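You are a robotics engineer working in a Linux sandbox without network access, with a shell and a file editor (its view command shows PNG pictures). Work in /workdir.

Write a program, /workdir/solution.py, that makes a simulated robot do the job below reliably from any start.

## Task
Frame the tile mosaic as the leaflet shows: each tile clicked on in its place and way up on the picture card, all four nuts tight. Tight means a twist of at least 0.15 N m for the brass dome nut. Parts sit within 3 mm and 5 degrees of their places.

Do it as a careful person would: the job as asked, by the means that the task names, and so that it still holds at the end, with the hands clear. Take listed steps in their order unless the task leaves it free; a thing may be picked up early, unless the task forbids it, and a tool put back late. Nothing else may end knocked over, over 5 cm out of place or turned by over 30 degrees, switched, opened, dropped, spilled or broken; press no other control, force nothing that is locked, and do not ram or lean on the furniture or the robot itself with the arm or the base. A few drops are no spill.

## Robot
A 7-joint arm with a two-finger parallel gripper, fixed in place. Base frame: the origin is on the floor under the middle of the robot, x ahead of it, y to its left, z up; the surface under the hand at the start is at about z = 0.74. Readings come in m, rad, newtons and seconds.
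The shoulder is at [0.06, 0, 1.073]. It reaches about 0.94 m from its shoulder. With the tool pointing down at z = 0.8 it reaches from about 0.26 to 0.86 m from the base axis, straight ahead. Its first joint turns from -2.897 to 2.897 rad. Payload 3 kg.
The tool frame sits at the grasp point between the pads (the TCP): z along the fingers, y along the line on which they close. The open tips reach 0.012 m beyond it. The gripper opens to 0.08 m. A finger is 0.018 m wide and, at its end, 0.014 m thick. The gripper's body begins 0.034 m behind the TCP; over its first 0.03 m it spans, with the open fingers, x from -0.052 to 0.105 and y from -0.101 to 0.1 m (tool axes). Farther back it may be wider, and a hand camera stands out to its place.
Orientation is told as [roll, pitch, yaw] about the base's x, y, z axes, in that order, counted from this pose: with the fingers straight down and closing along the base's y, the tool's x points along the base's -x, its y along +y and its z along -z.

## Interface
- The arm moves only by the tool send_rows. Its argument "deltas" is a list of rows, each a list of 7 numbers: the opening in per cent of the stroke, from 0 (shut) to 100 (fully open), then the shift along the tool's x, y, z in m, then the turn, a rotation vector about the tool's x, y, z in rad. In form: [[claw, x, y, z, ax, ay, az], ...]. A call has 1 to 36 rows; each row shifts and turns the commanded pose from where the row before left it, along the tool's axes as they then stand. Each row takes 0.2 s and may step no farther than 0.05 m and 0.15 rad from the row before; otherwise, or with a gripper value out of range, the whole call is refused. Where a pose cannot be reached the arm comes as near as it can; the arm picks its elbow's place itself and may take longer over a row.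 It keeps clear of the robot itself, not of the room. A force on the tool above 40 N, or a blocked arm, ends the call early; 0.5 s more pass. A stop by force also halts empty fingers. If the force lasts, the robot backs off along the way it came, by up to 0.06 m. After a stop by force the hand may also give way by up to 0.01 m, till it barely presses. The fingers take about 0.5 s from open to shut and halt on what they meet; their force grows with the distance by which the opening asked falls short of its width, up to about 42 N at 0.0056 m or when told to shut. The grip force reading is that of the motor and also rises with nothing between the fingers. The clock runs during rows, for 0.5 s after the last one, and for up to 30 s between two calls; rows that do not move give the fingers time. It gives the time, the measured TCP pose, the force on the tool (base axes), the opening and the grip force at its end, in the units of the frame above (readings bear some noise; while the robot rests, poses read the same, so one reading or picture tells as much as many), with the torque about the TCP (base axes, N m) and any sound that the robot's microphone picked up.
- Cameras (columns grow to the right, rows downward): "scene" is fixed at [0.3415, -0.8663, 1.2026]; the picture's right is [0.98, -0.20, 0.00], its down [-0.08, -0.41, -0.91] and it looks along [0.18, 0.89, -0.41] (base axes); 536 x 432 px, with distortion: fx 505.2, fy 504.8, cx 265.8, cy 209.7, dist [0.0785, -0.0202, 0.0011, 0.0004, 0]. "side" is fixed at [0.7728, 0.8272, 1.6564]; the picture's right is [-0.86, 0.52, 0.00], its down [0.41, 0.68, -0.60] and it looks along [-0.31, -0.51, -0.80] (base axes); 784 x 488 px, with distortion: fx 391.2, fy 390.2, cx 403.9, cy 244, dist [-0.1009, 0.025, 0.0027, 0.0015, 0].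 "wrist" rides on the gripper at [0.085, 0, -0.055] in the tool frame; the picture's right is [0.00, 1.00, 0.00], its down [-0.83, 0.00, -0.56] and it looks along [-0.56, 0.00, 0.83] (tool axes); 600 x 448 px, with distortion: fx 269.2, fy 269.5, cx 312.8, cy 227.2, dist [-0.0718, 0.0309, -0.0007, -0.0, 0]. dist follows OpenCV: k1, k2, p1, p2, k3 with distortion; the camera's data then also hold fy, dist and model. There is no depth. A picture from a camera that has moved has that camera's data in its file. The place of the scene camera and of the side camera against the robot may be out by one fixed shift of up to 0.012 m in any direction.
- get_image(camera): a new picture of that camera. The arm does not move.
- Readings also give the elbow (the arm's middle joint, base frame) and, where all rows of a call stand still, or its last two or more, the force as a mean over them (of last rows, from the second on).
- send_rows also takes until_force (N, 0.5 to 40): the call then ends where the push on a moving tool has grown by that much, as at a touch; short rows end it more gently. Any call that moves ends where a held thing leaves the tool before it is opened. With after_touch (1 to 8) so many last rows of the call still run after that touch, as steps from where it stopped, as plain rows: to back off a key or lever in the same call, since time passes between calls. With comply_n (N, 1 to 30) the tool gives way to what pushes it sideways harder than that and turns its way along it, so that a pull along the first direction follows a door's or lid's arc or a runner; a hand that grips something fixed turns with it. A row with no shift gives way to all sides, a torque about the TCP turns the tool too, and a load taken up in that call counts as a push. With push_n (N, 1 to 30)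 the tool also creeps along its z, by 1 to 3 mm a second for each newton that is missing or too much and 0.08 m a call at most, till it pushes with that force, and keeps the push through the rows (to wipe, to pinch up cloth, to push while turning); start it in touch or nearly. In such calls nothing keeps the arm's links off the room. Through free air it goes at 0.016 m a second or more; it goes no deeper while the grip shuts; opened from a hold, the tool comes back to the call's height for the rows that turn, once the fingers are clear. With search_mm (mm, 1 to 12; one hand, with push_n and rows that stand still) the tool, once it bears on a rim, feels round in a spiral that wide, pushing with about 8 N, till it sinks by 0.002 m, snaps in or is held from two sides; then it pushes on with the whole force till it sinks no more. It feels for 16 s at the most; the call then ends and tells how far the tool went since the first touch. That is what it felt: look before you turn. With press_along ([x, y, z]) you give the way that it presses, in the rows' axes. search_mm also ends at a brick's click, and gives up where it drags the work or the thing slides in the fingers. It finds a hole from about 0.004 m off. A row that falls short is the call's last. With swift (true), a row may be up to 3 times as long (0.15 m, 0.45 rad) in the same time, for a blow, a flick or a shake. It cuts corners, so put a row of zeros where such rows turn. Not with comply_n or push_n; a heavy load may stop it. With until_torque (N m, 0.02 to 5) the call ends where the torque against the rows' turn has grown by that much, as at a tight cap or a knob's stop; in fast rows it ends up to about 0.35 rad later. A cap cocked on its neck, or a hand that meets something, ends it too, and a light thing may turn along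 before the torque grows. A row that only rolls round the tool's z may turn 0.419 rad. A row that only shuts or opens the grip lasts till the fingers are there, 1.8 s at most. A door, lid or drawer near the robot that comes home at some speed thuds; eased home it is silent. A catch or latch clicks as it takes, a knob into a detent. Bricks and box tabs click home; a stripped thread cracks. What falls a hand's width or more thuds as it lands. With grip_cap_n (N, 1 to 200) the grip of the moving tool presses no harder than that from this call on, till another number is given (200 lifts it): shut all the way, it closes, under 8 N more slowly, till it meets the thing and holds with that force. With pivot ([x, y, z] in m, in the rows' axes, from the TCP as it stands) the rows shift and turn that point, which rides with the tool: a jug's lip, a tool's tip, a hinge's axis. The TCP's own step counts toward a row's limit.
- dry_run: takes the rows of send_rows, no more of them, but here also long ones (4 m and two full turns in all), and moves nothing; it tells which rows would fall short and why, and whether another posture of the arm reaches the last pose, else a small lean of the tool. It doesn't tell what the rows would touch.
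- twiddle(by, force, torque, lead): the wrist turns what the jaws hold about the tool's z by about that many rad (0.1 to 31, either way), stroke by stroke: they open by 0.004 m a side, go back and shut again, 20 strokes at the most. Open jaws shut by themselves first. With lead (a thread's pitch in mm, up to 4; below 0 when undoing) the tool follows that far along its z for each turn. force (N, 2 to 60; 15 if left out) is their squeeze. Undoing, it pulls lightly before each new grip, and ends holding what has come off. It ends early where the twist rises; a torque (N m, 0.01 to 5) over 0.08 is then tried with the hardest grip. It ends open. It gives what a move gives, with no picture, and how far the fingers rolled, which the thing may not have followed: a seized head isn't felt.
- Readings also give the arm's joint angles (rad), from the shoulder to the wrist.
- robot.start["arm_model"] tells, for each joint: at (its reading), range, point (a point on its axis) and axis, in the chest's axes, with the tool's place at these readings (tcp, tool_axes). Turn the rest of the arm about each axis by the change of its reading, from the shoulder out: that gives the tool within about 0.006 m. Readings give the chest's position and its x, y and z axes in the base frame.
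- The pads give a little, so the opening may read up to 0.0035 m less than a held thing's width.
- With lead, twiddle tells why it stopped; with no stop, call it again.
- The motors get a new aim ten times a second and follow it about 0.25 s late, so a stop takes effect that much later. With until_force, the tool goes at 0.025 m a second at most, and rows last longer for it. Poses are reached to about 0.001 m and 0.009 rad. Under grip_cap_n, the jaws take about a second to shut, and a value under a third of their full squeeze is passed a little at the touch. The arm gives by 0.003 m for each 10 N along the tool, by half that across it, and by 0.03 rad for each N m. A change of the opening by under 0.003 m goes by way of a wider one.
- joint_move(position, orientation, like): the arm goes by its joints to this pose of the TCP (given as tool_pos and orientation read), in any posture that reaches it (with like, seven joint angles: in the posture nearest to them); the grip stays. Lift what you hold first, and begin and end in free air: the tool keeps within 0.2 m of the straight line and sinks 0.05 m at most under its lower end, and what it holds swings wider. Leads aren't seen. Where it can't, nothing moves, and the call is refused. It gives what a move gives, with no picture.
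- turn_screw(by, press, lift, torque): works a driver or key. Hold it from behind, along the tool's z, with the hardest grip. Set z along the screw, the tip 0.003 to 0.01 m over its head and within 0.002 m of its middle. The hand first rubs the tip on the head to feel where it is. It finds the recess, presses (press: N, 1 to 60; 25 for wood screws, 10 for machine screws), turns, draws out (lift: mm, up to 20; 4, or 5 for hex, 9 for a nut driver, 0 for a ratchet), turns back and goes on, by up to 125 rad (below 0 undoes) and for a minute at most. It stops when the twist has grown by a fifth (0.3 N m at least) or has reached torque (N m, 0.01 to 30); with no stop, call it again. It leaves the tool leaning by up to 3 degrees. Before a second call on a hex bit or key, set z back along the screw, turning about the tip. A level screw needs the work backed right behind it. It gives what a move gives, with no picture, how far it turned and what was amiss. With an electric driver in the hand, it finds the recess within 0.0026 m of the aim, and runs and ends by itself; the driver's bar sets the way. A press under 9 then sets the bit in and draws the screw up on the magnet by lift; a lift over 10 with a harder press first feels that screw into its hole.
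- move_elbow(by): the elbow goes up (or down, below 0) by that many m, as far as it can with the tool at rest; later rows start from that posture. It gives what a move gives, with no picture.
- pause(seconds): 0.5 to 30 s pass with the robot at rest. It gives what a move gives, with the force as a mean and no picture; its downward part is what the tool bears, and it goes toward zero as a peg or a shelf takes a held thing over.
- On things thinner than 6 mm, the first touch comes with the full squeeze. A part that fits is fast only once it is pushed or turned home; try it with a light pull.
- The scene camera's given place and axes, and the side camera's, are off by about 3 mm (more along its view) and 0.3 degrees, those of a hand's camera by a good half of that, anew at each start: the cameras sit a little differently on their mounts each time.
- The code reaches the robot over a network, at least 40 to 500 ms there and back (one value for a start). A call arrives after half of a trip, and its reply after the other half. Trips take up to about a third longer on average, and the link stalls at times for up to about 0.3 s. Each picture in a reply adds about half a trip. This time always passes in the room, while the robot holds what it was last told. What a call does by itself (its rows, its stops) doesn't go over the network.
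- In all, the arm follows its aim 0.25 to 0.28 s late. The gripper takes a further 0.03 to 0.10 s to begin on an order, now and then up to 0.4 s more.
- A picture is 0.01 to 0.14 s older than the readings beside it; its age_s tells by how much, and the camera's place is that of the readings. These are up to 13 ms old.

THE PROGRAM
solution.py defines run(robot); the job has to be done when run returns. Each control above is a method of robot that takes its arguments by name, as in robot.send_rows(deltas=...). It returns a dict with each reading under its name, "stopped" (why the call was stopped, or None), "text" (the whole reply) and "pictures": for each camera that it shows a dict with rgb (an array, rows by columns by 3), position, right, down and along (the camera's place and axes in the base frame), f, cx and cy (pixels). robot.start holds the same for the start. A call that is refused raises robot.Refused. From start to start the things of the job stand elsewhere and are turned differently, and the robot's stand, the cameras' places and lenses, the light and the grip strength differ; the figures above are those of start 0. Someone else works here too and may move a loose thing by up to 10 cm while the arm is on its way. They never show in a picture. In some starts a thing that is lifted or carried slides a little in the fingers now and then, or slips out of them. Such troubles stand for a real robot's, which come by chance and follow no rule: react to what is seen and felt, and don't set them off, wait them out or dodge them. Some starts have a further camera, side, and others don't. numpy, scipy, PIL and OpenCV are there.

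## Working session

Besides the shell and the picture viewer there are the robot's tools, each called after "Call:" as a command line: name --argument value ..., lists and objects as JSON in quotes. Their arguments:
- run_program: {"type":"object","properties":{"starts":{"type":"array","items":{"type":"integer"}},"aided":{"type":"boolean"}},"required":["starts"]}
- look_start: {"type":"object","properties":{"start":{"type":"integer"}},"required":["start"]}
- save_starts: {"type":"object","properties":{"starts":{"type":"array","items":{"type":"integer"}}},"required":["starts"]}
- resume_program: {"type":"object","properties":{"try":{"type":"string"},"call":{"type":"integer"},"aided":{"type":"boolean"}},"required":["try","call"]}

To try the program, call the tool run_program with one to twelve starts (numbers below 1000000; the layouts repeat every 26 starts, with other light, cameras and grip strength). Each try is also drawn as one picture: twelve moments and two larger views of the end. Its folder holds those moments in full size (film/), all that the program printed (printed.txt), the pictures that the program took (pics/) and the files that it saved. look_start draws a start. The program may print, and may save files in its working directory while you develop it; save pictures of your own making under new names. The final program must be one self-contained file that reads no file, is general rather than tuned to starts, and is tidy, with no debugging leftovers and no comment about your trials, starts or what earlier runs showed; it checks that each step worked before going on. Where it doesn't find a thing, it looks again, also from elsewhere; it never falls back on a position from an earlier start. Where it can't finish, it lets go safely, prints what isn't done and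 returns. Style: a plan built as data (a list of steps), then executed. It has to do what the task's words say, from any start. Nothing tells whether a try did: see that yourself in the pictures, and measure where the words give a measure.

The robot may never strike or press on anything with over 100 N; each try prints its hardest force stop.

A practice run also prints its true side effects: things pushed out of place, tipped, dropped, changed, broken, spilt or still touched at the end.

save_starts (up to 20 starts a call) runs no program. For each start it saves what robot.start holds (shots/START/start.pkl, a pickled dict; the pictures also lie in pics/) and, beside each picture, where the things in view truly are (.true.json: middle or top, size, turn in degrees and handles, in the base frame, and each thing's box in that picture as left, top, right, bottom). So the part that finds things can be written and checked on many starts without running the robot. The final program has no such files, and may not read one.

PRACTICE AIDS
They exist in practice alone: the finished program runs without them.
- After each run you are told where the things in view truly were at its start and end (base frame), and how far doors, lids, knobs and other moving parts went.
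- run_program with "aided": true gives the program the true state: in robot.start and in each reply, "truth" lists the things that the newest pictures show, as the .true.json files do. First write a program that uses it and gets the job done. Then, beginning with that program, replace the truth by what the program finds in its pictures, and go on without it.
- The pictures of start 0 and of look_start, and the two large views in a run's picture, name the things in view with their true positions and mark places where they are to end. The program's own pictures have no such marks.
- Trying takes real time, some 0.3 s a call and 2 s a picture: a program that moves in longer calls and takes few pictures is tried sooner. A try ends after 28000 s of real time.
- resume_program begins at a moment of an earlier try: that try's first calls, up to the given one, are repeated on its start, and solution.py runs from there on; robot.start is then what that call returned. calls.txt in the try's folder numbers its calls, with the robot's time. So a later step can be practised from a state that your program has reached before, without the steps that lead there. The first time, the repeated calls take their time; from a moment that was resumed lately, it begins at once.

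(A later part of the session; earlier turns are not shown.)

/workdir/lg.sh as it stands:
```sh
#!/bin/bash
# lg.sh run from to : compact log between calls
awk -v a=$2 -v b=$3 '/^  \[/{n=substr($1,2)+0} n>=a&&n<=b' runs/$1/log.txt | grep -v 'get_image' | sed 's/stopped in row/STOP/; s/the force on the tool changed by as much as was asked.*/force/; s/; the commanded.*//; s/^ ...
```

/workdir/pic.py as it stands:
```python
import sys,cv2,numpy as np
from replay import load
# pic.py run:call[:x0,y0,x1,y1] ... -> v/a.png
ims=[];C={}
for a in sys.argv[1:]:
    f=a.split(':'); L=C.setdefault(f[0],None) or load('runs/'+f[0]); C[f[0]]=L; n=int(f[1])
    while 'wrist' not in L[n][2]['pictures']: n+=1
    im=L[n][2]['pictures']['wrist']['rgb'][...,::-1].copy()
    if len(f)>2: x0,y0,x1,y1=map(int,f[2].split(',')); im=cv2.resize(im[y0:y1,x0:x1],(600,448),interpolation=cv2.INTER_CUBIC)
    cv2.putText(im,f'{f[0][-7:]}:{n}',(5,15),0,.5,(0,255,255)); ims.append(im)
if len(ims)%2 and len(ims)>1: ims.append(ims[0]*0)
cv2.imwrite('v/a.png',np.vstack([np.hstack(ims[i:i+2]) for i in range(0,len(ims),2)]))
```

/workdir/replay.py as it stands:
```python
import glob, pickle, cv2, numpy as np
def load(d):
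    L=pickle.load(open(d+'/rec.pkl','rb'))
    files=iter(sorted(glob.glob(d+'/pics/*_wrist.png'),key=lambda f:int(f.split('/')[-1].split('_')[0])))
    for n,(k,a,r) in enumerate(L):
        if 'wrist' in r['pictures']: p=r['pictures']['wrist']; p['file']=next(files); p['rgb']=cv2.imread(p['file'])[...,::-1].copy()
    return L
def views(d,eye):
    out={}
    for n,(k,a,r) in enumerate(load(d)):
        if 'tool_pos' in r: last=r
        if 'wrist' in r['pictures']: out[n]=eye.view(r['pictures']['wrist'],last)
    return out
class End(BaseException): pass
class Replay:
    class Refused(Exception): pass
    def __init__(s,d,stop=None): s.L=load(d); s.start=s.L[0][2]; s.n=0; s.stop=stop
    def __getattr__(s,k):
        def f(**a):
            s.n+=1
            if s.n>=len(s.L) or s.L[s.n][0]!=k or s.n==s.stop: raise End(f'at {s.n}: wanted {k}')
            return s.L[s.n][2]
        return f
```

```bash
cd /workdir; ./lg.sh 025_start110 0 14 170; python pic.py 025_start110:2 025_start110:14; python -c "
from replay import load
L=load('runs/025_start110')
for n in (2,14): print([(t['name'],t['centre'],t['tilt']) for t in L[n][2].get('truth',[])])"
```

```text
[1] n=9 claw=80.0 sum=[-27.9  46.5 -42.2] | t 1026.6 [0.5965 -0.1603 0.8706] [0.002 0.3 0.005] F [0.02 0.21 0.25] M [0.0 0.0 0.03] w 0.0801  
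TILT long frame rail [0.566 -0.257 0.75] 0.0 180
[3] n=7 claw=40.0 sum=[ 15.3 -96.7  83.7] | t 1028.7 [0.5652 -0.2562 0.7908] [0.0 0.002 0.001] F [0.05 -0.27 0.15] M [0.02 -0.01 -0.02] w 0.0399  
[4] until_force=6 n=10 claw=40.0 sum=[-0.1  0.  30. ] | t 1031.3 [0.5658 -0.257 0.7608] [0.0 0.002 0.003] F [0.8 0.2 -0.4] M [0.04 0.02 -0.01] w 0.0399  
[5] grip_cap_n=24 n=1 claw=0.0 sum=[0. 0. 0.] | t 1032.9 [0.5657 -0.257 0.7607] [0.0 0.002 0.001] F [-0.01 0.11 0.1] M [0.0 0.12 -0.01] w 0.0216  
[6] grip_cap_n=200 n=1 claw=0.0 sum=[0. 0. 0.] | t 1034.2 [0.5658 -0.2569 0.7607] [0.0 0.002 0.001] F [-0.1 0.06 0.25] M [0.0 -0.19 0.04] w 0.0213  
[7] n=4 claw=0.0 sum=[  0.1   0.  -30. ] | t 1035.6 [0.5654 -0.257 0.7907] [0.0 0.002 0.001] F [-0.4 0.0 -1.0] M [0.0 0.03 0.0] w 0.0213  
[8] n=9 claw=0.0 sum=[-0.5 82.4 38. ] | t 1038.0 [0.5672 -0.1601 0.7694] [0.524 -0.004 -0.005] F [0.12 -0.15 -1.75] M [0.01 0.02 -0.01] w 0.0213  
[9] until_force=3 n=12 claw=0.0 sum=[ 0.1 -7.  12.1] | t 1040.1 [0.5666 -0.1604 0.7634] [0.524 -0.002 -0.005] F [-0.4 0.0 1.2] M [0.04 0.35 0.01] w 0.0213 STOP 8: force
[10] n=1 claw=24.6 sum=[0. 0. 0.] | t 1041.1 [0.5667 -0.1611 0.7644] [0.526 -0.002 -0.005] F [-0.5 0.98 3.52] M [0.02 0.03 -0.02] w 0.0244  
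[11] until_force=8 n=10 claw=24.6 sum=[  0.1 -18.2 -16.4] | t 1043.7 [0.5656 -0.1842 0.7681] [0.524 -0.002 -0.005] F [0.7 -0.9 -0.1] M [-0.01 0.01 0.0] w 0.024  
[12] n=6 claw=24.6 sum=[ -0.1  25.  -43.3] | t 1045.5 [0.5659 -0.1844 0.8176] [0.524 -0.002 -0.005] F [0.4 -0.2 -0.3] M [-0.02 0.02 0.02] w 0.024  
[13] n=9 claw=80.0 sum=[-23.3  39.3 -45. ] | t 1047.9 [0.5967 -0.1606 0.8706] [0.002 0.297 0.004] F [-0.3 -0.18 0.36] M [-0.02 -0.02 -0.02] w 0.0801  
Traceback (most recent call last):
File "solution.py" line 1973 in devrun
  try: fn(Rec(robot))
       ~~^^^^^^^^^^^^
File "solution.py" line 2028 in fn
  t2=truth(); res.append(('side' if side else 'flat',abs(t2['tilt']-t['tilt'])>45,round(t2['centre'][1]*1e3+160))); t=t2
File "solution.py" line 2009 in truth
  return min(T,key=lambda t:np.linalg.norm(t['centre']-at))
ValueError: min() iterable argument is empty
real 13.205564498901367
[('long frame rail', [0.566, -0.257, 0.75], 180), ('short frame rail', [0.645, 0.372, 0.75], 0), ('long frame rail', [0.453, 0.133, 0.75], 0), ('short frame rail', [0.521, -0.404, 0.75], 0), ('brass dome nut', [0.568, 0.433, 0.747], 0), ('brass dome nut', [0.663, 0.523, 0.747], 0), ('brass dome nut', [0.403, -0.174, 0.747], 0), ('brass dome nut', [0.751, -0.184, 0.747], 0), ('red poured tile', [0.658, 0.282, 0.764], 0), ('orange poured tile', [0.658, 0.216, 0.764], 0), ('yellow poured tile', [0.658, 0.15, 0.764], 0), ('green poured tile', [0.658, 0.084, 0.764], 0), ('teal poured tile', [0.658, 0.018, 0.764], 0), ('purple poured tile', [0.592, 0.282, 0.764], 0), ('pink poured tile', [0.592, 0.216, 0.764], 0), ('white poured tile', [0.592, 0.15, 0.764], 0)]
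[]
```

View /workdir/v/a.png

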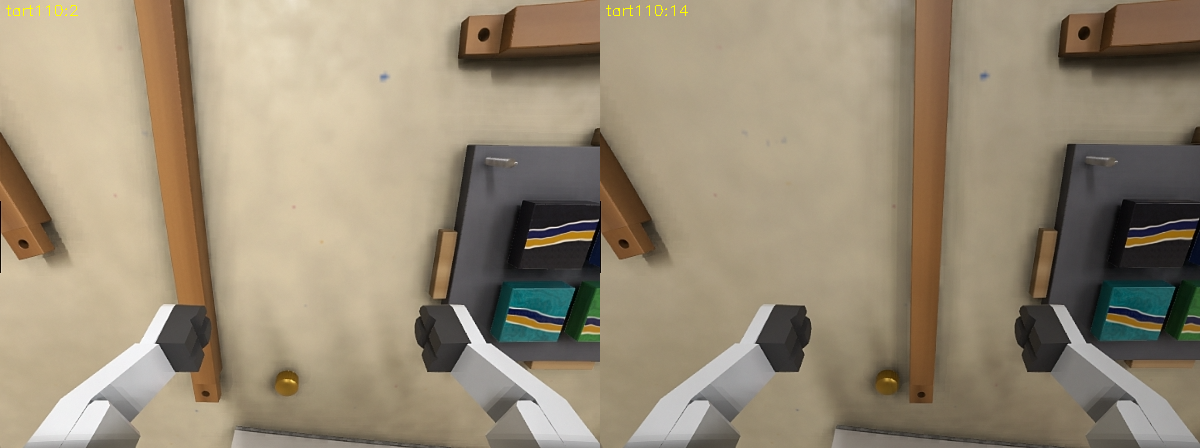

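```bash
cd /workdir && wc -l src/*.py && cat ex26.py
```

```text
   279 src/a_base.py
   204 src/b_view.py
   238 src/c_spot.py
   166 src/d_arm.py
   160 src/e_bench.py
   100 src/e_stray.py
   249 src/f_grasp.py
   481 src/g_job.py
    63 src/h_plan.py
    62 src/z_dev.py
  2002 total
def fn(robot):
    job,plan=restore(robot,'/workdir/runs/024_start110/state_202.pkz'); arm,b=job.arm,job.bench; table=b.frame[2,3]
    at=np.array([.566,-.16,table])
    def truth():
        arm.claw=100.; job.travel(hand_pose(at+(0.03,0,.13),0,0.3))
        T=[t for t in robot.get_image(camera='wrist')['truth'] if 'long' in t['name']]
        return min(T,key=lambda t:np.linalg.norm(t['centre']-at))
    t=truth()
    V=[(.011,.0033,0,[(8,4.5),(24,5)]),(.009,.0033,0,[(8,4),(24,4.5)]),(.009,.0033,1,[(2,0),(10,4),(26,4.5)]),(.007,.0033,1,[(2,0),(10,3),(26,3)]),
       (.011,.0033,0,[(10,8),(24,9)]),(.009,.0033,0,[(24,3)]),(.011,.0033,1,[(2,0),(10,5),(26,6)])]
    for depth,op,sim,path in V:
        res=[]
        for rep in range(4):
            side=45<t['tilt']<135; w,h=(.02,.022) if side else (.022,.02); yaw=wrap(np.radians(t['yaw']),np.pi)
            tool=by_tips((*t['centre'][:2],table+h-depth),yaw,0)
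            arm.claw=50.; job.travel(raised(tool,.03)); arm.sink(arm.tool[2,3]-tool[2,3],.003,6); arm.grip(24); arm.grip(200); arm.rise(.03)
            bank=np.arctan2(h-depth+.012+.034,.102-w/2)-.02
            rel=hand_pose((0,0,0),0,0,bank); low=(h-depth+TIP)*np.cos(bank)+w/2*np.sin(bank)
            goal=flat_pose(.566,-.16,table+low,0)@rel
            arm.move(raised(goal,.03),raised(goal,.006)); arm.sink(.014,.0012,3)
            ahead=-unit(arm.tool[:3,2]*(1,1,0))
            if sim: arm.claw=100*(arm.width+op)/STROKE
            else: arm.set_jaws(arm.width+op)
            P=[pose(f/1e3*ahead+(0,0,u/1e3))@arm.tool for f,u in path]
            arm.follow([p for a,c in zip([arm.tool]+P,P) for p in route(a,c,.003)],until_force=8); arm.rise(.05)
            t2=truth(); res.append(('side' if side else 'flat',abs(t2['tilt']-t['tilt'])>45,round(t2['centre'][1]*1e3+160))); t=t2
        print('!',depth,op,sim,path,round(bank,2),res)
def run(robot): devrun(robot,fn)
```

```bash
cd /workdir && cat src/g_job.py
```

```text
# ---------------------------------------------------------------- the job

SIGHT = unit(np.array([0, -0.15, 1]))       # the camera's ray midway between the picture's top and the fingers
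IN_HAND = {TILE: (0.001, 0.0005, 0.001, 0.002, 0.02, 0.003), NUT: (0.001, 0.0005, 0.001, 0, 0, 0),
           SHORT_RAIL: (0.001, 0.0005, 0.001, 0.002, 0.02, 0.01), LONG_RAIL: (0.001, 0.0005, 0.001, 0.002, 0.02, 0.01)}


class Job:
    """The steps of the plan. Each checks its own result and raises Trouble where that is not as it should be."""

    def __init__(self, robot):
        self.arm, self.eye = Arm(robot), Eye()
        self.bench = None
        self.held = None        # the part in the hand, with its pose in the tool's frame
        self.stray = None       # a part that got away or may lie badly, with the pose at which it was last known
        self.done = set()       # the steps whose result holds

    # ------------------------------------------------------------ getting about and looking

    def travel(self, goal):
        """Go to a pose above the parts."""
        self.arm.unwind()
        self.arm.move(*(best_way(self.bench, self.arm.tool, goal, self.held) if self.bench else [goal]), rest=3)

    def look(self, tool=None):
        if tool is not None:
            self.travel(tool)
        return self.eye.view(self.arm.picture(), self.arm.reading)

    def viewpoint(self, target, distance, yaw, steepest=0.5):
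        """The pose from which the camera looks at the target as steeply as reach and room allow, or None."""
        for lean in np.arange(steepest, -0.7, -0.1):
            turned = hand_pose((0, 0, 0), yaw, lean)
            tool = pose(target - apply(turned @ CAMERA, distance * SIGHT)) @ turned
            if (in_reach(tool, 0.02) and apply(tool, HAND)[:, 2].min() > TABLE_GUESS + 0.12
                    and (not self.bench or self.bench.stand_clearance(apply(tool, HAND)) > 0.03)):
                return tool
        return None

    def looks(self, *aims):
        """A view from each of the viewpoints that can be had, taken only as it is asked for."""
        for aim in aims:
            tool = self.viewpoint(*aim)
            if tool is not None:
                yield self.look(tool)

    def spot_aim(self, x, y, distance, roll=0.0, steepest=0.5, z=0.0):
        """What viewpoint takes, for a point given in the bench's frame."""
        target = apply(self.bench.frame, (x, y, z))
        return target, distance, bearing(target) + roll, steepest

    # ------------------------------------------------------------ getting to know the table

    def find_board(self):
        first = 0.7 * bearing(self.arm.tool[:3, 3])
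        aims = [((SHOULDER[0] + r * np.cos(angle), r * np.sin(angle), TABLE_GUESS), 0.49, angle, 0.35)
                for r in (0.53, 0.68) for angle in (first, 0.7, 0.0, -0.7, -1.4, 1.4)]
        for view in self.looks(*aims):
            board = spot_board(view)
            if board is not None:
                bench = Bench(board)
                if bench.measure_board([view], (0.006, 0.006, 0.006, 0, 0, 0.03), (0.006, 0.004, 0.003, 0.0015, 0.001)) > 0.55:
                    self.bench = Bench(bench.board)
                    return
        raise Trouble("the board is nowhere to be seen")

    def calibrate(self):
        """Find the camera's true mount and the board's pose together, from views all round the board."""
        bench = self.bench
        views = list(self.looks(self.spot_aim(0, -0.02, 0.24, np.pi, 0.35), self.spot_aim(0, -0.02, 0.26, np.pi / 2, 0.1),
                                self.spot_aim(0, -0.02, 0.24, 0, 0.1), self.spot_aim(0, 0, 0.3, 0, -0.4),
                                self.spot_aim(0, -0.02, 0.28, -1.3, -0.3)))

        def fit(board):
            change, support = fit_edges(views, bench.board_edges(),
                                        lambda x, view: inverse(view.tool @ CAMERA @ nudge(x[6:])) @ board @ nudge(x),
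                                        [0.004] * 3 + [0.0003, 0.0003, 0.01] + [0.002] * 3 + [0.004] * 3,
                                        (0.005, 0.003, 0.002, 0.0015, 0.001, 0.001))
            return support, board @ nudge(change), CAMERA @ nudge(change[6:])

        support, board, mount = max((fit(guess) for guess in [bench.board, *map(spot_board, views)] if guess is not None),
                                    key=lambda result: result[0])
        print("calib", len(views), support)
        if len(views) < 4 or support < 0.6:
            raise Trouble("the views of the board do not agree")
        self.eye.mount = mount
        self.bench = Bench(board)
        self.bench.map_table(views)

    def read_picture_card(self):
        ahead = yaw_of(self.bench.frame) + np.pi / 2
        aims = [(apply(self.bench.frame, (x, 0.2, 0.09)), distance, ahead, lean)
                for distance, lean in ((0.3, -0.45), (0.36, -0.25)) for x in (0.19, 0.3, 0.05, -0.2)]
        for view in self.looks(*aims):
            cells = read_card(view)
            if cells:
                self.bench.matcher = TileMatcher(cells)
                return
        raise Trouble("the picture card cannot be read")

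    def survey(self):
        """Find all loose parts anew; while some are lacking, look from further places."""
        bench = self.bench
        side = 1 if apply(inverse(bench.frame), self.arm.tool[:3, 3])[0] > 0 else -1
        views = list(self.looks(*(self.spot_aim(side * x, y, 0.45) for x, y in ((0.44, 0), (0, -0.12), (-0.44, 0)))))
        bench.loose = []
        bench.map_table(views)
        bench.take_stock(views)
        further = self.looks(*(self.spot_aim(side * x, y, 0.36, roll, 0.3) for roll in (1.3, -1.3)
                               for x, y in ((-0.42, -0.08), (0, -0.1), (0.42, -0.08))))
        while any(bench.lacking(kind) for kind in KINDS) and (view := next(further, None)):
            bench.take_stock([view])

    def search(self, part, spot, distance):
        """The part as it shows from all round a spot in the bench's frame, or None."""
        bench = self.bench
        aims = [self.spot_aim(*spot, distance, roll, 0.2, 0.02) for roll in (-1.5, 0, 1.5, 3, 0.7, -0.7)]
        views = list(itertools.islice(self.looks(*aims), 4))
        if len(views) < 2:
            return None
        bench.measure_board(views)
        return locate_stray(bench, views, Part(part.kind, bench.frame @ pose((*spot, 0)), cell=part.cell))

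    def find_again(self, part):
        """Strike a part off the loose ones and look for it, from where it was last known and then further afield."""
        bench = self.bench
        bench.loose = [other for other in bench.loose if other is not part]
        here, close = bench.spot_of(part), 0.32 if part.kind is LONG_RAIL else 0.24
        afield = sorted(lattice(span(0.44, 0.22), [-0.13, 0.07]), key=lambda spot: np.linalg.norm(spot - here))
        for spot, distance in [(here, close), (here, close + 0.07), *((spot, 0.32) for spot in afield)]:
            found = self.search(part, spot, distance)
            if found and np.linalg.norm(bench.spot_of(found) - spot) > 0.06:
                found = self.search(part, bench.spot_of(found), close) or found
            if found:
                return found
        raise Trouble(f"the {part.kind.name} is lost")

    def seek_stray(self, place):
        """Look for the stray. It is astray no more if it is in the place or lies flat on the table."""
        bench = self.bench
        found = self.find_again(self.stray)
        seat, flat = bench.seat_under(found, place), bench.lying_flat(found)
        print("stray", round(found.quality, 2), apply(inverse(bench.frame), found.middle()) * 1e3, round(tilt_of(found.pose), 2), seat is not None, bool(flat))
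        if seat is not None:
            bench.fitted[place] = Part(found.kind, seat, cell=found.cell)
        else:
            bench.loose.append(flat or found)
        self.stray = None if flat or seat is not None else found

    def doubt(self, part, reason):
        """The part is not as was thought. A stray will be sought anew, any other together with all loose parts."""
        self.bench.loose = [other for other in self.bench.loose if self.stray and other is not part]
        return Trouble(reason)

    def lose(self, place, reason):
        """The part in the place is not as it should be: it is a stray, and the steps for the place are to be done again."""
        self.stray = self.bench.fitted.pop(place).moved(self.bench.board)
        self.done = {step for step in self.done if step.place is not place}
        self.arm.clicks = min(self.arm.clicks, sum(other.kind is TILE for other in self.bench.fitted))
        return Trouble(reason)

    # ------------------------------------------------------------ taking and laying down

    def hover(self, grasp):
        """Look closely at the part, for it may have been moved, and open the jaws just above it. Returns the tool's goal."""
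        arm, bench, part = self.arm, self.bench, grasp.part
        others = [other for other in bench.parts() if other is not part and apart(other.pose, part.pose) < 0.3]
        views = []
        arm.claw = 100.0
        if part.kind in RAILS:
            across = min((yaw_of(part.pose) + side * np.pi / 2 for side in (1, -1)),
                         key=lambda yaw: abs(wrap(yaw - bearing(part.middle()))))
            views += self.looks((part.middle(), 0.07 + part.kind.size[0] / 2, across, 0.4))
        views.append(self.look(raised(grasp.tool, HOVER)))
        found = measure(views, part, others=others, reaches=(0.007, 0.004, 0.002, 0.001))
        quality = measure(views[-1:], found, LOOSE if self.stray else LYING, others, (0.002, 0.001)).quality
        print("close", round(quality, 2), (found.middle() - part.middle()) * 1e3)
        if quality < 0.5 or (part.kind is TILE and tilt_of(part.pose) < 0.5 and bench.matcher.contradicts(views[-1], found)):
            raise self.doubt(part, f"the {part.kind.name} does not lie as it did")
        tool = found.pose @ inverse(part.pose) @ grasp.tool
        part.pose = found.pose
        arm.claw = 100 * grasp.opening / STROKE
        arm.settle(raised(tool, 0.024), within=0.001)
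        return tool

    def drag(self, grasp):
        """Press the finger tips on the part and draw it along."""
        arm, part = self.arm, grasp.part
        self.hover(grasp)
        if not arm.sink(0.032, 0.002, 3):
            raise self.doubt(part, f"the fingers do not meet the {part.kind.name}")
        start = arm.tool
        arm.follow(route(start, pose(grasp.stroke) @ start, 0.004), push_n=5)
        part.pose = pose((*(arm.tool - start)[:2, 3], 0)) @ part.pose
        arm.rise(HOVER, 0.02)
        if part is not self.stray:
            found = self.find_again(part)
            self.bench.loose.append(self.bench.lying_flat(found) or found)

    def take(self, grasp):
        """Grip the part and lift it."""
        arm, bench, part = self.arm, self.bench, grasp.part
        tool = self.hover(grasp)
        bench.misses.append(tool)
        if arm.sink(arm.tool[2, 3] - tool[2, 3], 0.003, 6) and arm.tool[2, 3] > tool[2, 3] + 0.002:
            raise self.doubt(part, f"a finger met something beside the {part.kind.name}")
        arm.grip(GENTLE_GRIP)
        if abs(arm.width - part.kind.size[1] + 0.001) > 0.0035:
            raise self.doubt(part, f"the jaws shut to {arm.width:.3f} m, not on the {part.kind.name}")
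        if part.kind in RAILS:
            arm.grip(FULL_GRIP)
        bench.loose.remove(part)
        bench.misses.clear()
        self.held, self.stray, arm.load = gripped(part, arm.tool), None, arm.width
        arm.move(raised(arm.tool, 0.01), raised(arm.tool, CARRY), rest=0, step=0.015)

    def measure_held(self, view):
        """Measure how the part sits in the jaws, for it may have slid; tells whether the view bears that out."""
        kind = self.held.kind
        jaws = pose(self.held.pose[:3, 3])
        solid = Part(kind, np.eye(4)).solid() if kind in RAILS else ()

        def fit(start, reaches):
            def placed(change):
                return jaws @ start @ nudge(change) @ inverse(jaws) @ self.held.pose
            change, support = fit_edges([view], kind.edges, lambda x, view: inverse(self.eye.mount) @ placed(x),
                                        IN_HAND[kind], reaches, solid)
            return Part(kind, placed(change), support, self.held.cell)

        best = fit(np.eye(4), (0.001, 0.0007, 0.0005))
        first = best.quality
        if best.quality < 0.8:
            slid = max((fit(pose((x, 0, z), (0, tip, 0)), (0.003, 0.002, 0.001, 0.0005))
                        for x, z, tip in lattice([0, -0.004, 0.004], [0, 0.004], [0] if kind is NUT else [0, -0.12, 0.12])),
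                       key=lambda part: part.quality)
            best = slid if slid.quality > best.quality + 0.1 else best
        change = inverse(jaws) @ best.pose @ inverse(self.held.pose) @ jaws
        print("held", kind.name, change[:3, 3] * 1e3, turn_of(change) * 1e3, round(first, 2), round(best.quality, 2))
        if best.quality > 0.45:
            self.held = best
        return best.quality > 0.45

    def let_go(self, wider=RELEASE, play=0.0):
        """Open the jaws and draw them up.

        Beside a tile a finger has no room to open. The part is then raised, by no more than the play that it has on its
        stud or bolts, and let slide down.
        """
        arm = self.arm
        lift = release_height(self.bench.solid(), arm.tool, arm.width + wider, play)
        print("release", lift, round(play, 4))
        if lift:
            arm.rise(lift, 0.004)
        self.held = arm.load = None
        arm.set_jaws(arm.width + (LEAST_OPENING if lift is None else wider))
        arm.move(raised(arm.tool, 0.016), raised(arm.tool, HOVER), rest=3, step=0.01)

    def set_down(self, depth=0.15):
        """Lower what is held until it touches, by the depth at most, and let go of it."""
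        if self.held:
            self.arm.sink(depth, 0.0012, 3)
            self.stray = self.held.moved(self.arm.tool)
            if self.held.kind in RAILS and tilt_of(self.stray.pose) > 0.7:
                self.tip_over()
            else:
                self.let_go(0.03)

    def tip_over(self):
        """Let go of a rail that stands on an edge, and push it on over that edge with the finger behind it."""
        arm = self.arm
        sweep = pose(-0.024 * unit(arm.tool[:3, 2] * (1, 1, 0)) + (0, 0, 0.005))
        self.held = arm.load = None
        arm.set_jaws(arm.width + 0.005)
        arm.follow(route(arm.tool, sweep @ arm.tool, 0.003), until_force=8)
        arm.rise(HOVER)

    def lay_aside(self):
        """Set the held part down on a free place, turned as far toward the right way up as the hand can."""
        arm, bench = self.arm, self.bench
        table = bench.frame[2, 3]
        tool = spot_to_lay(bench, self.held, arm.tool)
        if tool is None:
            raise Trouble(f"there is no room to lay the {self.held.kind.name} down")
        known = self.measure_held(self.look(raised(tool, CARRY)))
        laid = self.held.moved(tool)
        gap = 0.006 + max(0, table - laid.corners()[:, 2].min())
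        if arm.sink(CARRY - gap, 0.004, 3) and known and arm.tool[2, 3] > tool[2, 3] + gap + 0.002:
            bench.table[bench.cells(laid.footprint(0.01))] = False
            raise Trouble(f"something lies where the {laid.kind.name} was to be laid")
        self.set_down(arm.tool[2, 3] - tool[2, 3] + (0.008 if laid.corners()[:, 2].min() < table + 0.004 else 0))

    # ------------------------------------------------------------ fitting

    def choose_grasp(self, place):
        """The next move toward filling the place: to fit a part if that can be done, else to fetch or drag one."""
        bench = self.bench
        if not self.stray and not any(place.takes(part) for part in bench.loose):
            self.survey()
        parts = [self.stray] if self.stray else [part for part in bench.loose if place.takes(part)]
        if not parts:
            self.stray = Part(place.kind, bench.board @ place.seat, cell=place.cell)
            raise Trouble(f"no {place.kind.name} for it lies on the table")
        options = ([grasp for part in parts if not self.stray and (grasp := grasp_to_fit(bench, part, place, self.arm.tool))]
                   or [grasp for part in parts if (grasp := grasp_to_fetch(bench, part))]
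                   or [grasp for part in parts if (grasp := way_to_drag(bench, part))])
        if not options:
            bench.misses.clear()
            raise self.doubt(parts[0], f"the {place.kind.name} cannot be gripped where it lies")
        grasp = min(options, key=lambda grasp: grasp.cost + apart(grasp.part.pose, bench.board @ place.seat))
        print("grasp", place.name, grasp.seat is not None, grasp.stroke, round(grasp.cost, 2), grasp.tool[:3, 3], hand_angles(grasp.tool), grasp.opening)
        return grasp

    def line_up(self, seat):
        """Look at the held part and the board; returns the pose of the tool that puts the part in its seat."""
        bench, name = self.bench, self.held.kind.name
        view = self.look()
        if not self.measure_held(view):
            raise Trouble(f"the {name} does not show in the jaws as it should")
        support = bench.measure_board([view], held=self.held.moved(view.tool))
        print("board", round(support, 2), (inverse(bench.frame) @ bench.board)[:3, 3] * 1e3, yaw_of(inverse(bench.frame) @ bench.board) * 1e3)
        goal = bench.board @ seat @ inverse(self.held.pose)
        if np.abs(hand_angles(goal)[1:]).max() > 0.12:
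            raise Trouble(f"the {name} has turned in the jaws")
        return goal

    def set_on(self, seat, lead):
        """Carry the held part over the seat and lower it; where it sticks, look and feel. Returns its play for let_go.

        A tile beside which the fingers have no room to open is not yet pushed home.
        """
        arm, kind = self.arm, self.held.kind
        self.travel(raised(self.bench.board @ seat @ inverse(self.held.pose), CARRY - seat[2, 3]))
        goal, clicks = self.line_up(seat), arm.clicks
        short = lead / 2 if kind is TILE and release_height(self.bench.solid(), goal, arm.width + RELEASE, lead) else 0
        for action in ("align", "lower", "look", "feel", "lower", "look", "align", "lower", "feel"):
            if action == "look":
                goal = self.line_up(seat)
            if action == "align" or (action == "look" and apart(arm.tool, goal) > 0.0025):
                if arm.tool[2, 3] < goal[2, 3] + lead + 0.002:
                    arm.rise(goal[2, 3] + lead + 0.003 - arm.tool[2, 3])
                arm.settle(raised(goal, lead + 0.003))
            if action == "feel" and arm.tool[2, 3] < goal[2, 3] + lead + 0.001:
                arm.follow([], rest=3, push_n=6, search_mm=4)
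            elif action != "look":
                arm.sink(arm.tool[2, 3] - goal[2, 3] + (-short or 0.003), 0.0012, 6)
            left = arm.tool[2, 3] - goal[2, 3]
            print("left", action, (arm.tool[:3, 3] - goal[:3, 3]) * 1e3)
            if kind is TILE and arm.clicks > clicks:
                return 0.0
            if left < (short + 0.001 if short else 0.0018):
                return lead - left - 0.0004
        raise Trouble(f"the {kind.name} does not go down into its place")

    def sits_right(self, place, views):
        """Whether one of the views shows the part that is noted for the place, sitting there the right way up."""
        bench = self.bench
        others = [part.moved(bench.board) for other, part in bench.fitted.items() if other is not place]
        part = bench.fitted[place].moved(bench.board)
        for view in views:
            found = measure([view], part, (0.001, 0.001, 0.001, 0.01, 0.01, 0.01), others, (0.002, 0.0015, 0.001))
            miss = inverse(part.pose) @ found.pose
            print("confirm", place.name, round(found.quality, 2), miss[:3, 3] * 1e3, turn_of(miss) * 1e3)
            if (found.quality > 0.5 and np.linalg.norm(miss[:3, 3]) < 0.003 and np.linalg.norm(turn_of(miss)) < 0.06
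                    and not (part.kind is TILE and bench.matcher.contradicts(view, found))):
                return True
        return False

    def views_of(self, point):
        """Views of a point on the board, the first from where the hand is; each measures the board anew."""
        x, y, z = point
        for view in itertools.chain([self.look()], self.looks(*(self.spot_aim(x, y, 0.2, roll, 0.2, z) for roll in (0, 1.5, 3)))):
            self.bench.measure_board([view])
            yield view

    def confirm(self, place):
        """Make sure that the part which is noted for the place shows in its seat."""
        if not self.sits_right(place, self.views_of(self.bench.fitted[place].pose[:3, 3])):
            raise self.lose(place, f"the {place.kind.name} does not sit right")

    def put_on(self, place):
        """Bring a part, by way of other spots if need be, and leave it in its place."""
        for _ in range(8):
            if self.stray:
                self.seek_stray(place)
            if place in self.bench.fitted:
                self.press_tiles()
                self.confirm(place)
                return
            grasp = self.choose_grasp(place)
            if grasp.stroke is not None:
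                self.drag(grasp)
                continue
            self.take(grasp)
            if grasp.seat is None:
                self.lay_aside()
            else:
                self.let_go(play=self.set_on(grasp.seat, place.lead))
                self.bench.fitted[place] = Part(place.kind, grasp.seat, cell=place.cell)
        raise Trouble(f"the {place.kind.name} does not come to lie so that it can be fitted")

    def press_tiles(self):
        """While a tile has not clicked or has sprung off, press on the tiles with the finger tips, the nearest first."""
        arm, bench = self.arm, self.bench
        tiles = sorted((bench.board @ place.seat for place in bench.fitted if place.kind is TILE),
                       key=lambda seat: apart(seat, arm.tool))
        for seat in tiles:
            if arm.clicks >= len(tiles):
                break
            print("press", arm.clicks, len(tiles))
            touch = easiest_press(bench, apply(seat, (0, 0, TILE_HEIGHT + TIP)), arm.tool)
            arm.claw = 0.0
            self.travel(raised(touch, 0.035))
            arm.move(raised(touch, 0.005), step=0.015)
            arm.sink(0.012, 0.001, 9)
            arm.rise(0.035, 0.02)
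        arm.clicks = len(tiles)

    def turn_nut(self, place, axis, grip, torque, most):
        """Screw the nut on stroke by stroke, by so many radians at most; tells whether the twist rose to the torque."""
        arm = self.arm
        low, high = widest_stroke(self.bench, axis)
        while most > 0:
            arm.roll(roll_of(arm.tool) - high, 0.4)
            arm.settle(hand_pose(axis, bearing(axis) + high), within=0.001)
            arm.grip(GENTLE_GRIP)
            if abs(arm.width - NUT.size[1]) > 0.003:
                raise self.lose(place, "the jaws do not find the nut on its bolt")
            if grip != GENTLE_GRIP:
                arm.grip(grip)
            stroke = min(high - low, most)
            stopped = arm.roll(stroke, 0.3 if grip == GENTLE_GRIP else 0.15, until_torque=torque)
            arm.set_jaws(NUT.size[1] + 0.008)
            most -= stroke
            if stopped and "torque" in stopped:
                return True
        return False

    def tighten(self, place):
        """Run the nut down with a gentle grip, then draw it tight with the hardest."""
        arm, bench = self.arm, self.bench
        axis = apply(bench.board @ place.seat, (0, 0, TIP + 0.003))
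        over = hand_pose(axis, bearing(axis) + np.clip(roll_of(arm.tool), *widest_stroke(bench, axis)))
        arm.claw = 100 * (NUT.size[1] + 0.008) / STROKE
        self.travel(raised(over, 0.045))
        arm.settle(raised(over, 0.024), within=0.001)
        if arm.sink(arm.tool[2, 3] - axis[2], 0.003, 6) and arm.tool[2, 3] > axis[2] + 0.003:
            raise self.lose(place, "a finger met the nut")
        self.turn_nut(place, axis, GENTLE_GRIP, 0.1, 48)
        tight = self.turn_nut(place, axis, FULL_GRIP, 0.2, 20)
        if tight:
            self.turn_nut(place, axis, FULL_GRIP, 0.3, 1.5)
        arm.move(raised(arm.tool, HOVER), rest=3, step=0.02)
        bench.fitted[place].pose = place.seat
        self.confirm(place)
        if not tight:
            raise Trouble("the nut does not come tight")

    def inspect(self):
        """Draw the hand back and look over all that is on the board."""
        bench = self.bench
        self.press_tiles()
        views = list(self.looks(*(self.spot_aim(x, -0.02, 0.28, 0, 0.2) for x in (-0.1, 0.1))))
        bench.measure_board(views)
        for place in list(bench.fitted):
            if not self.sits_right(place, views):
                self.confirm(place)

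    def recover(self):
        """Come back to a state from which any step can begin: the hand empty and above the parts."""
        arm = self.arm
        if self.held and not arm.load:
            self.stray, self.held = self.held.moved(arm.tool), None
        if not self.held and arm.claw == 0:
            arm.set_jaws(arm.width + 0.006)
        if self.bench and arm.tool[2, 3] < self.bench.frame[2, 3] + HOVER:
            arm.rise(self.bench.frame[2, 3] + HOVER + 0.012 - arm.tool[2, 3])
        if self.held:
            self.lay_aside()
        arm.claw = 100.0
```

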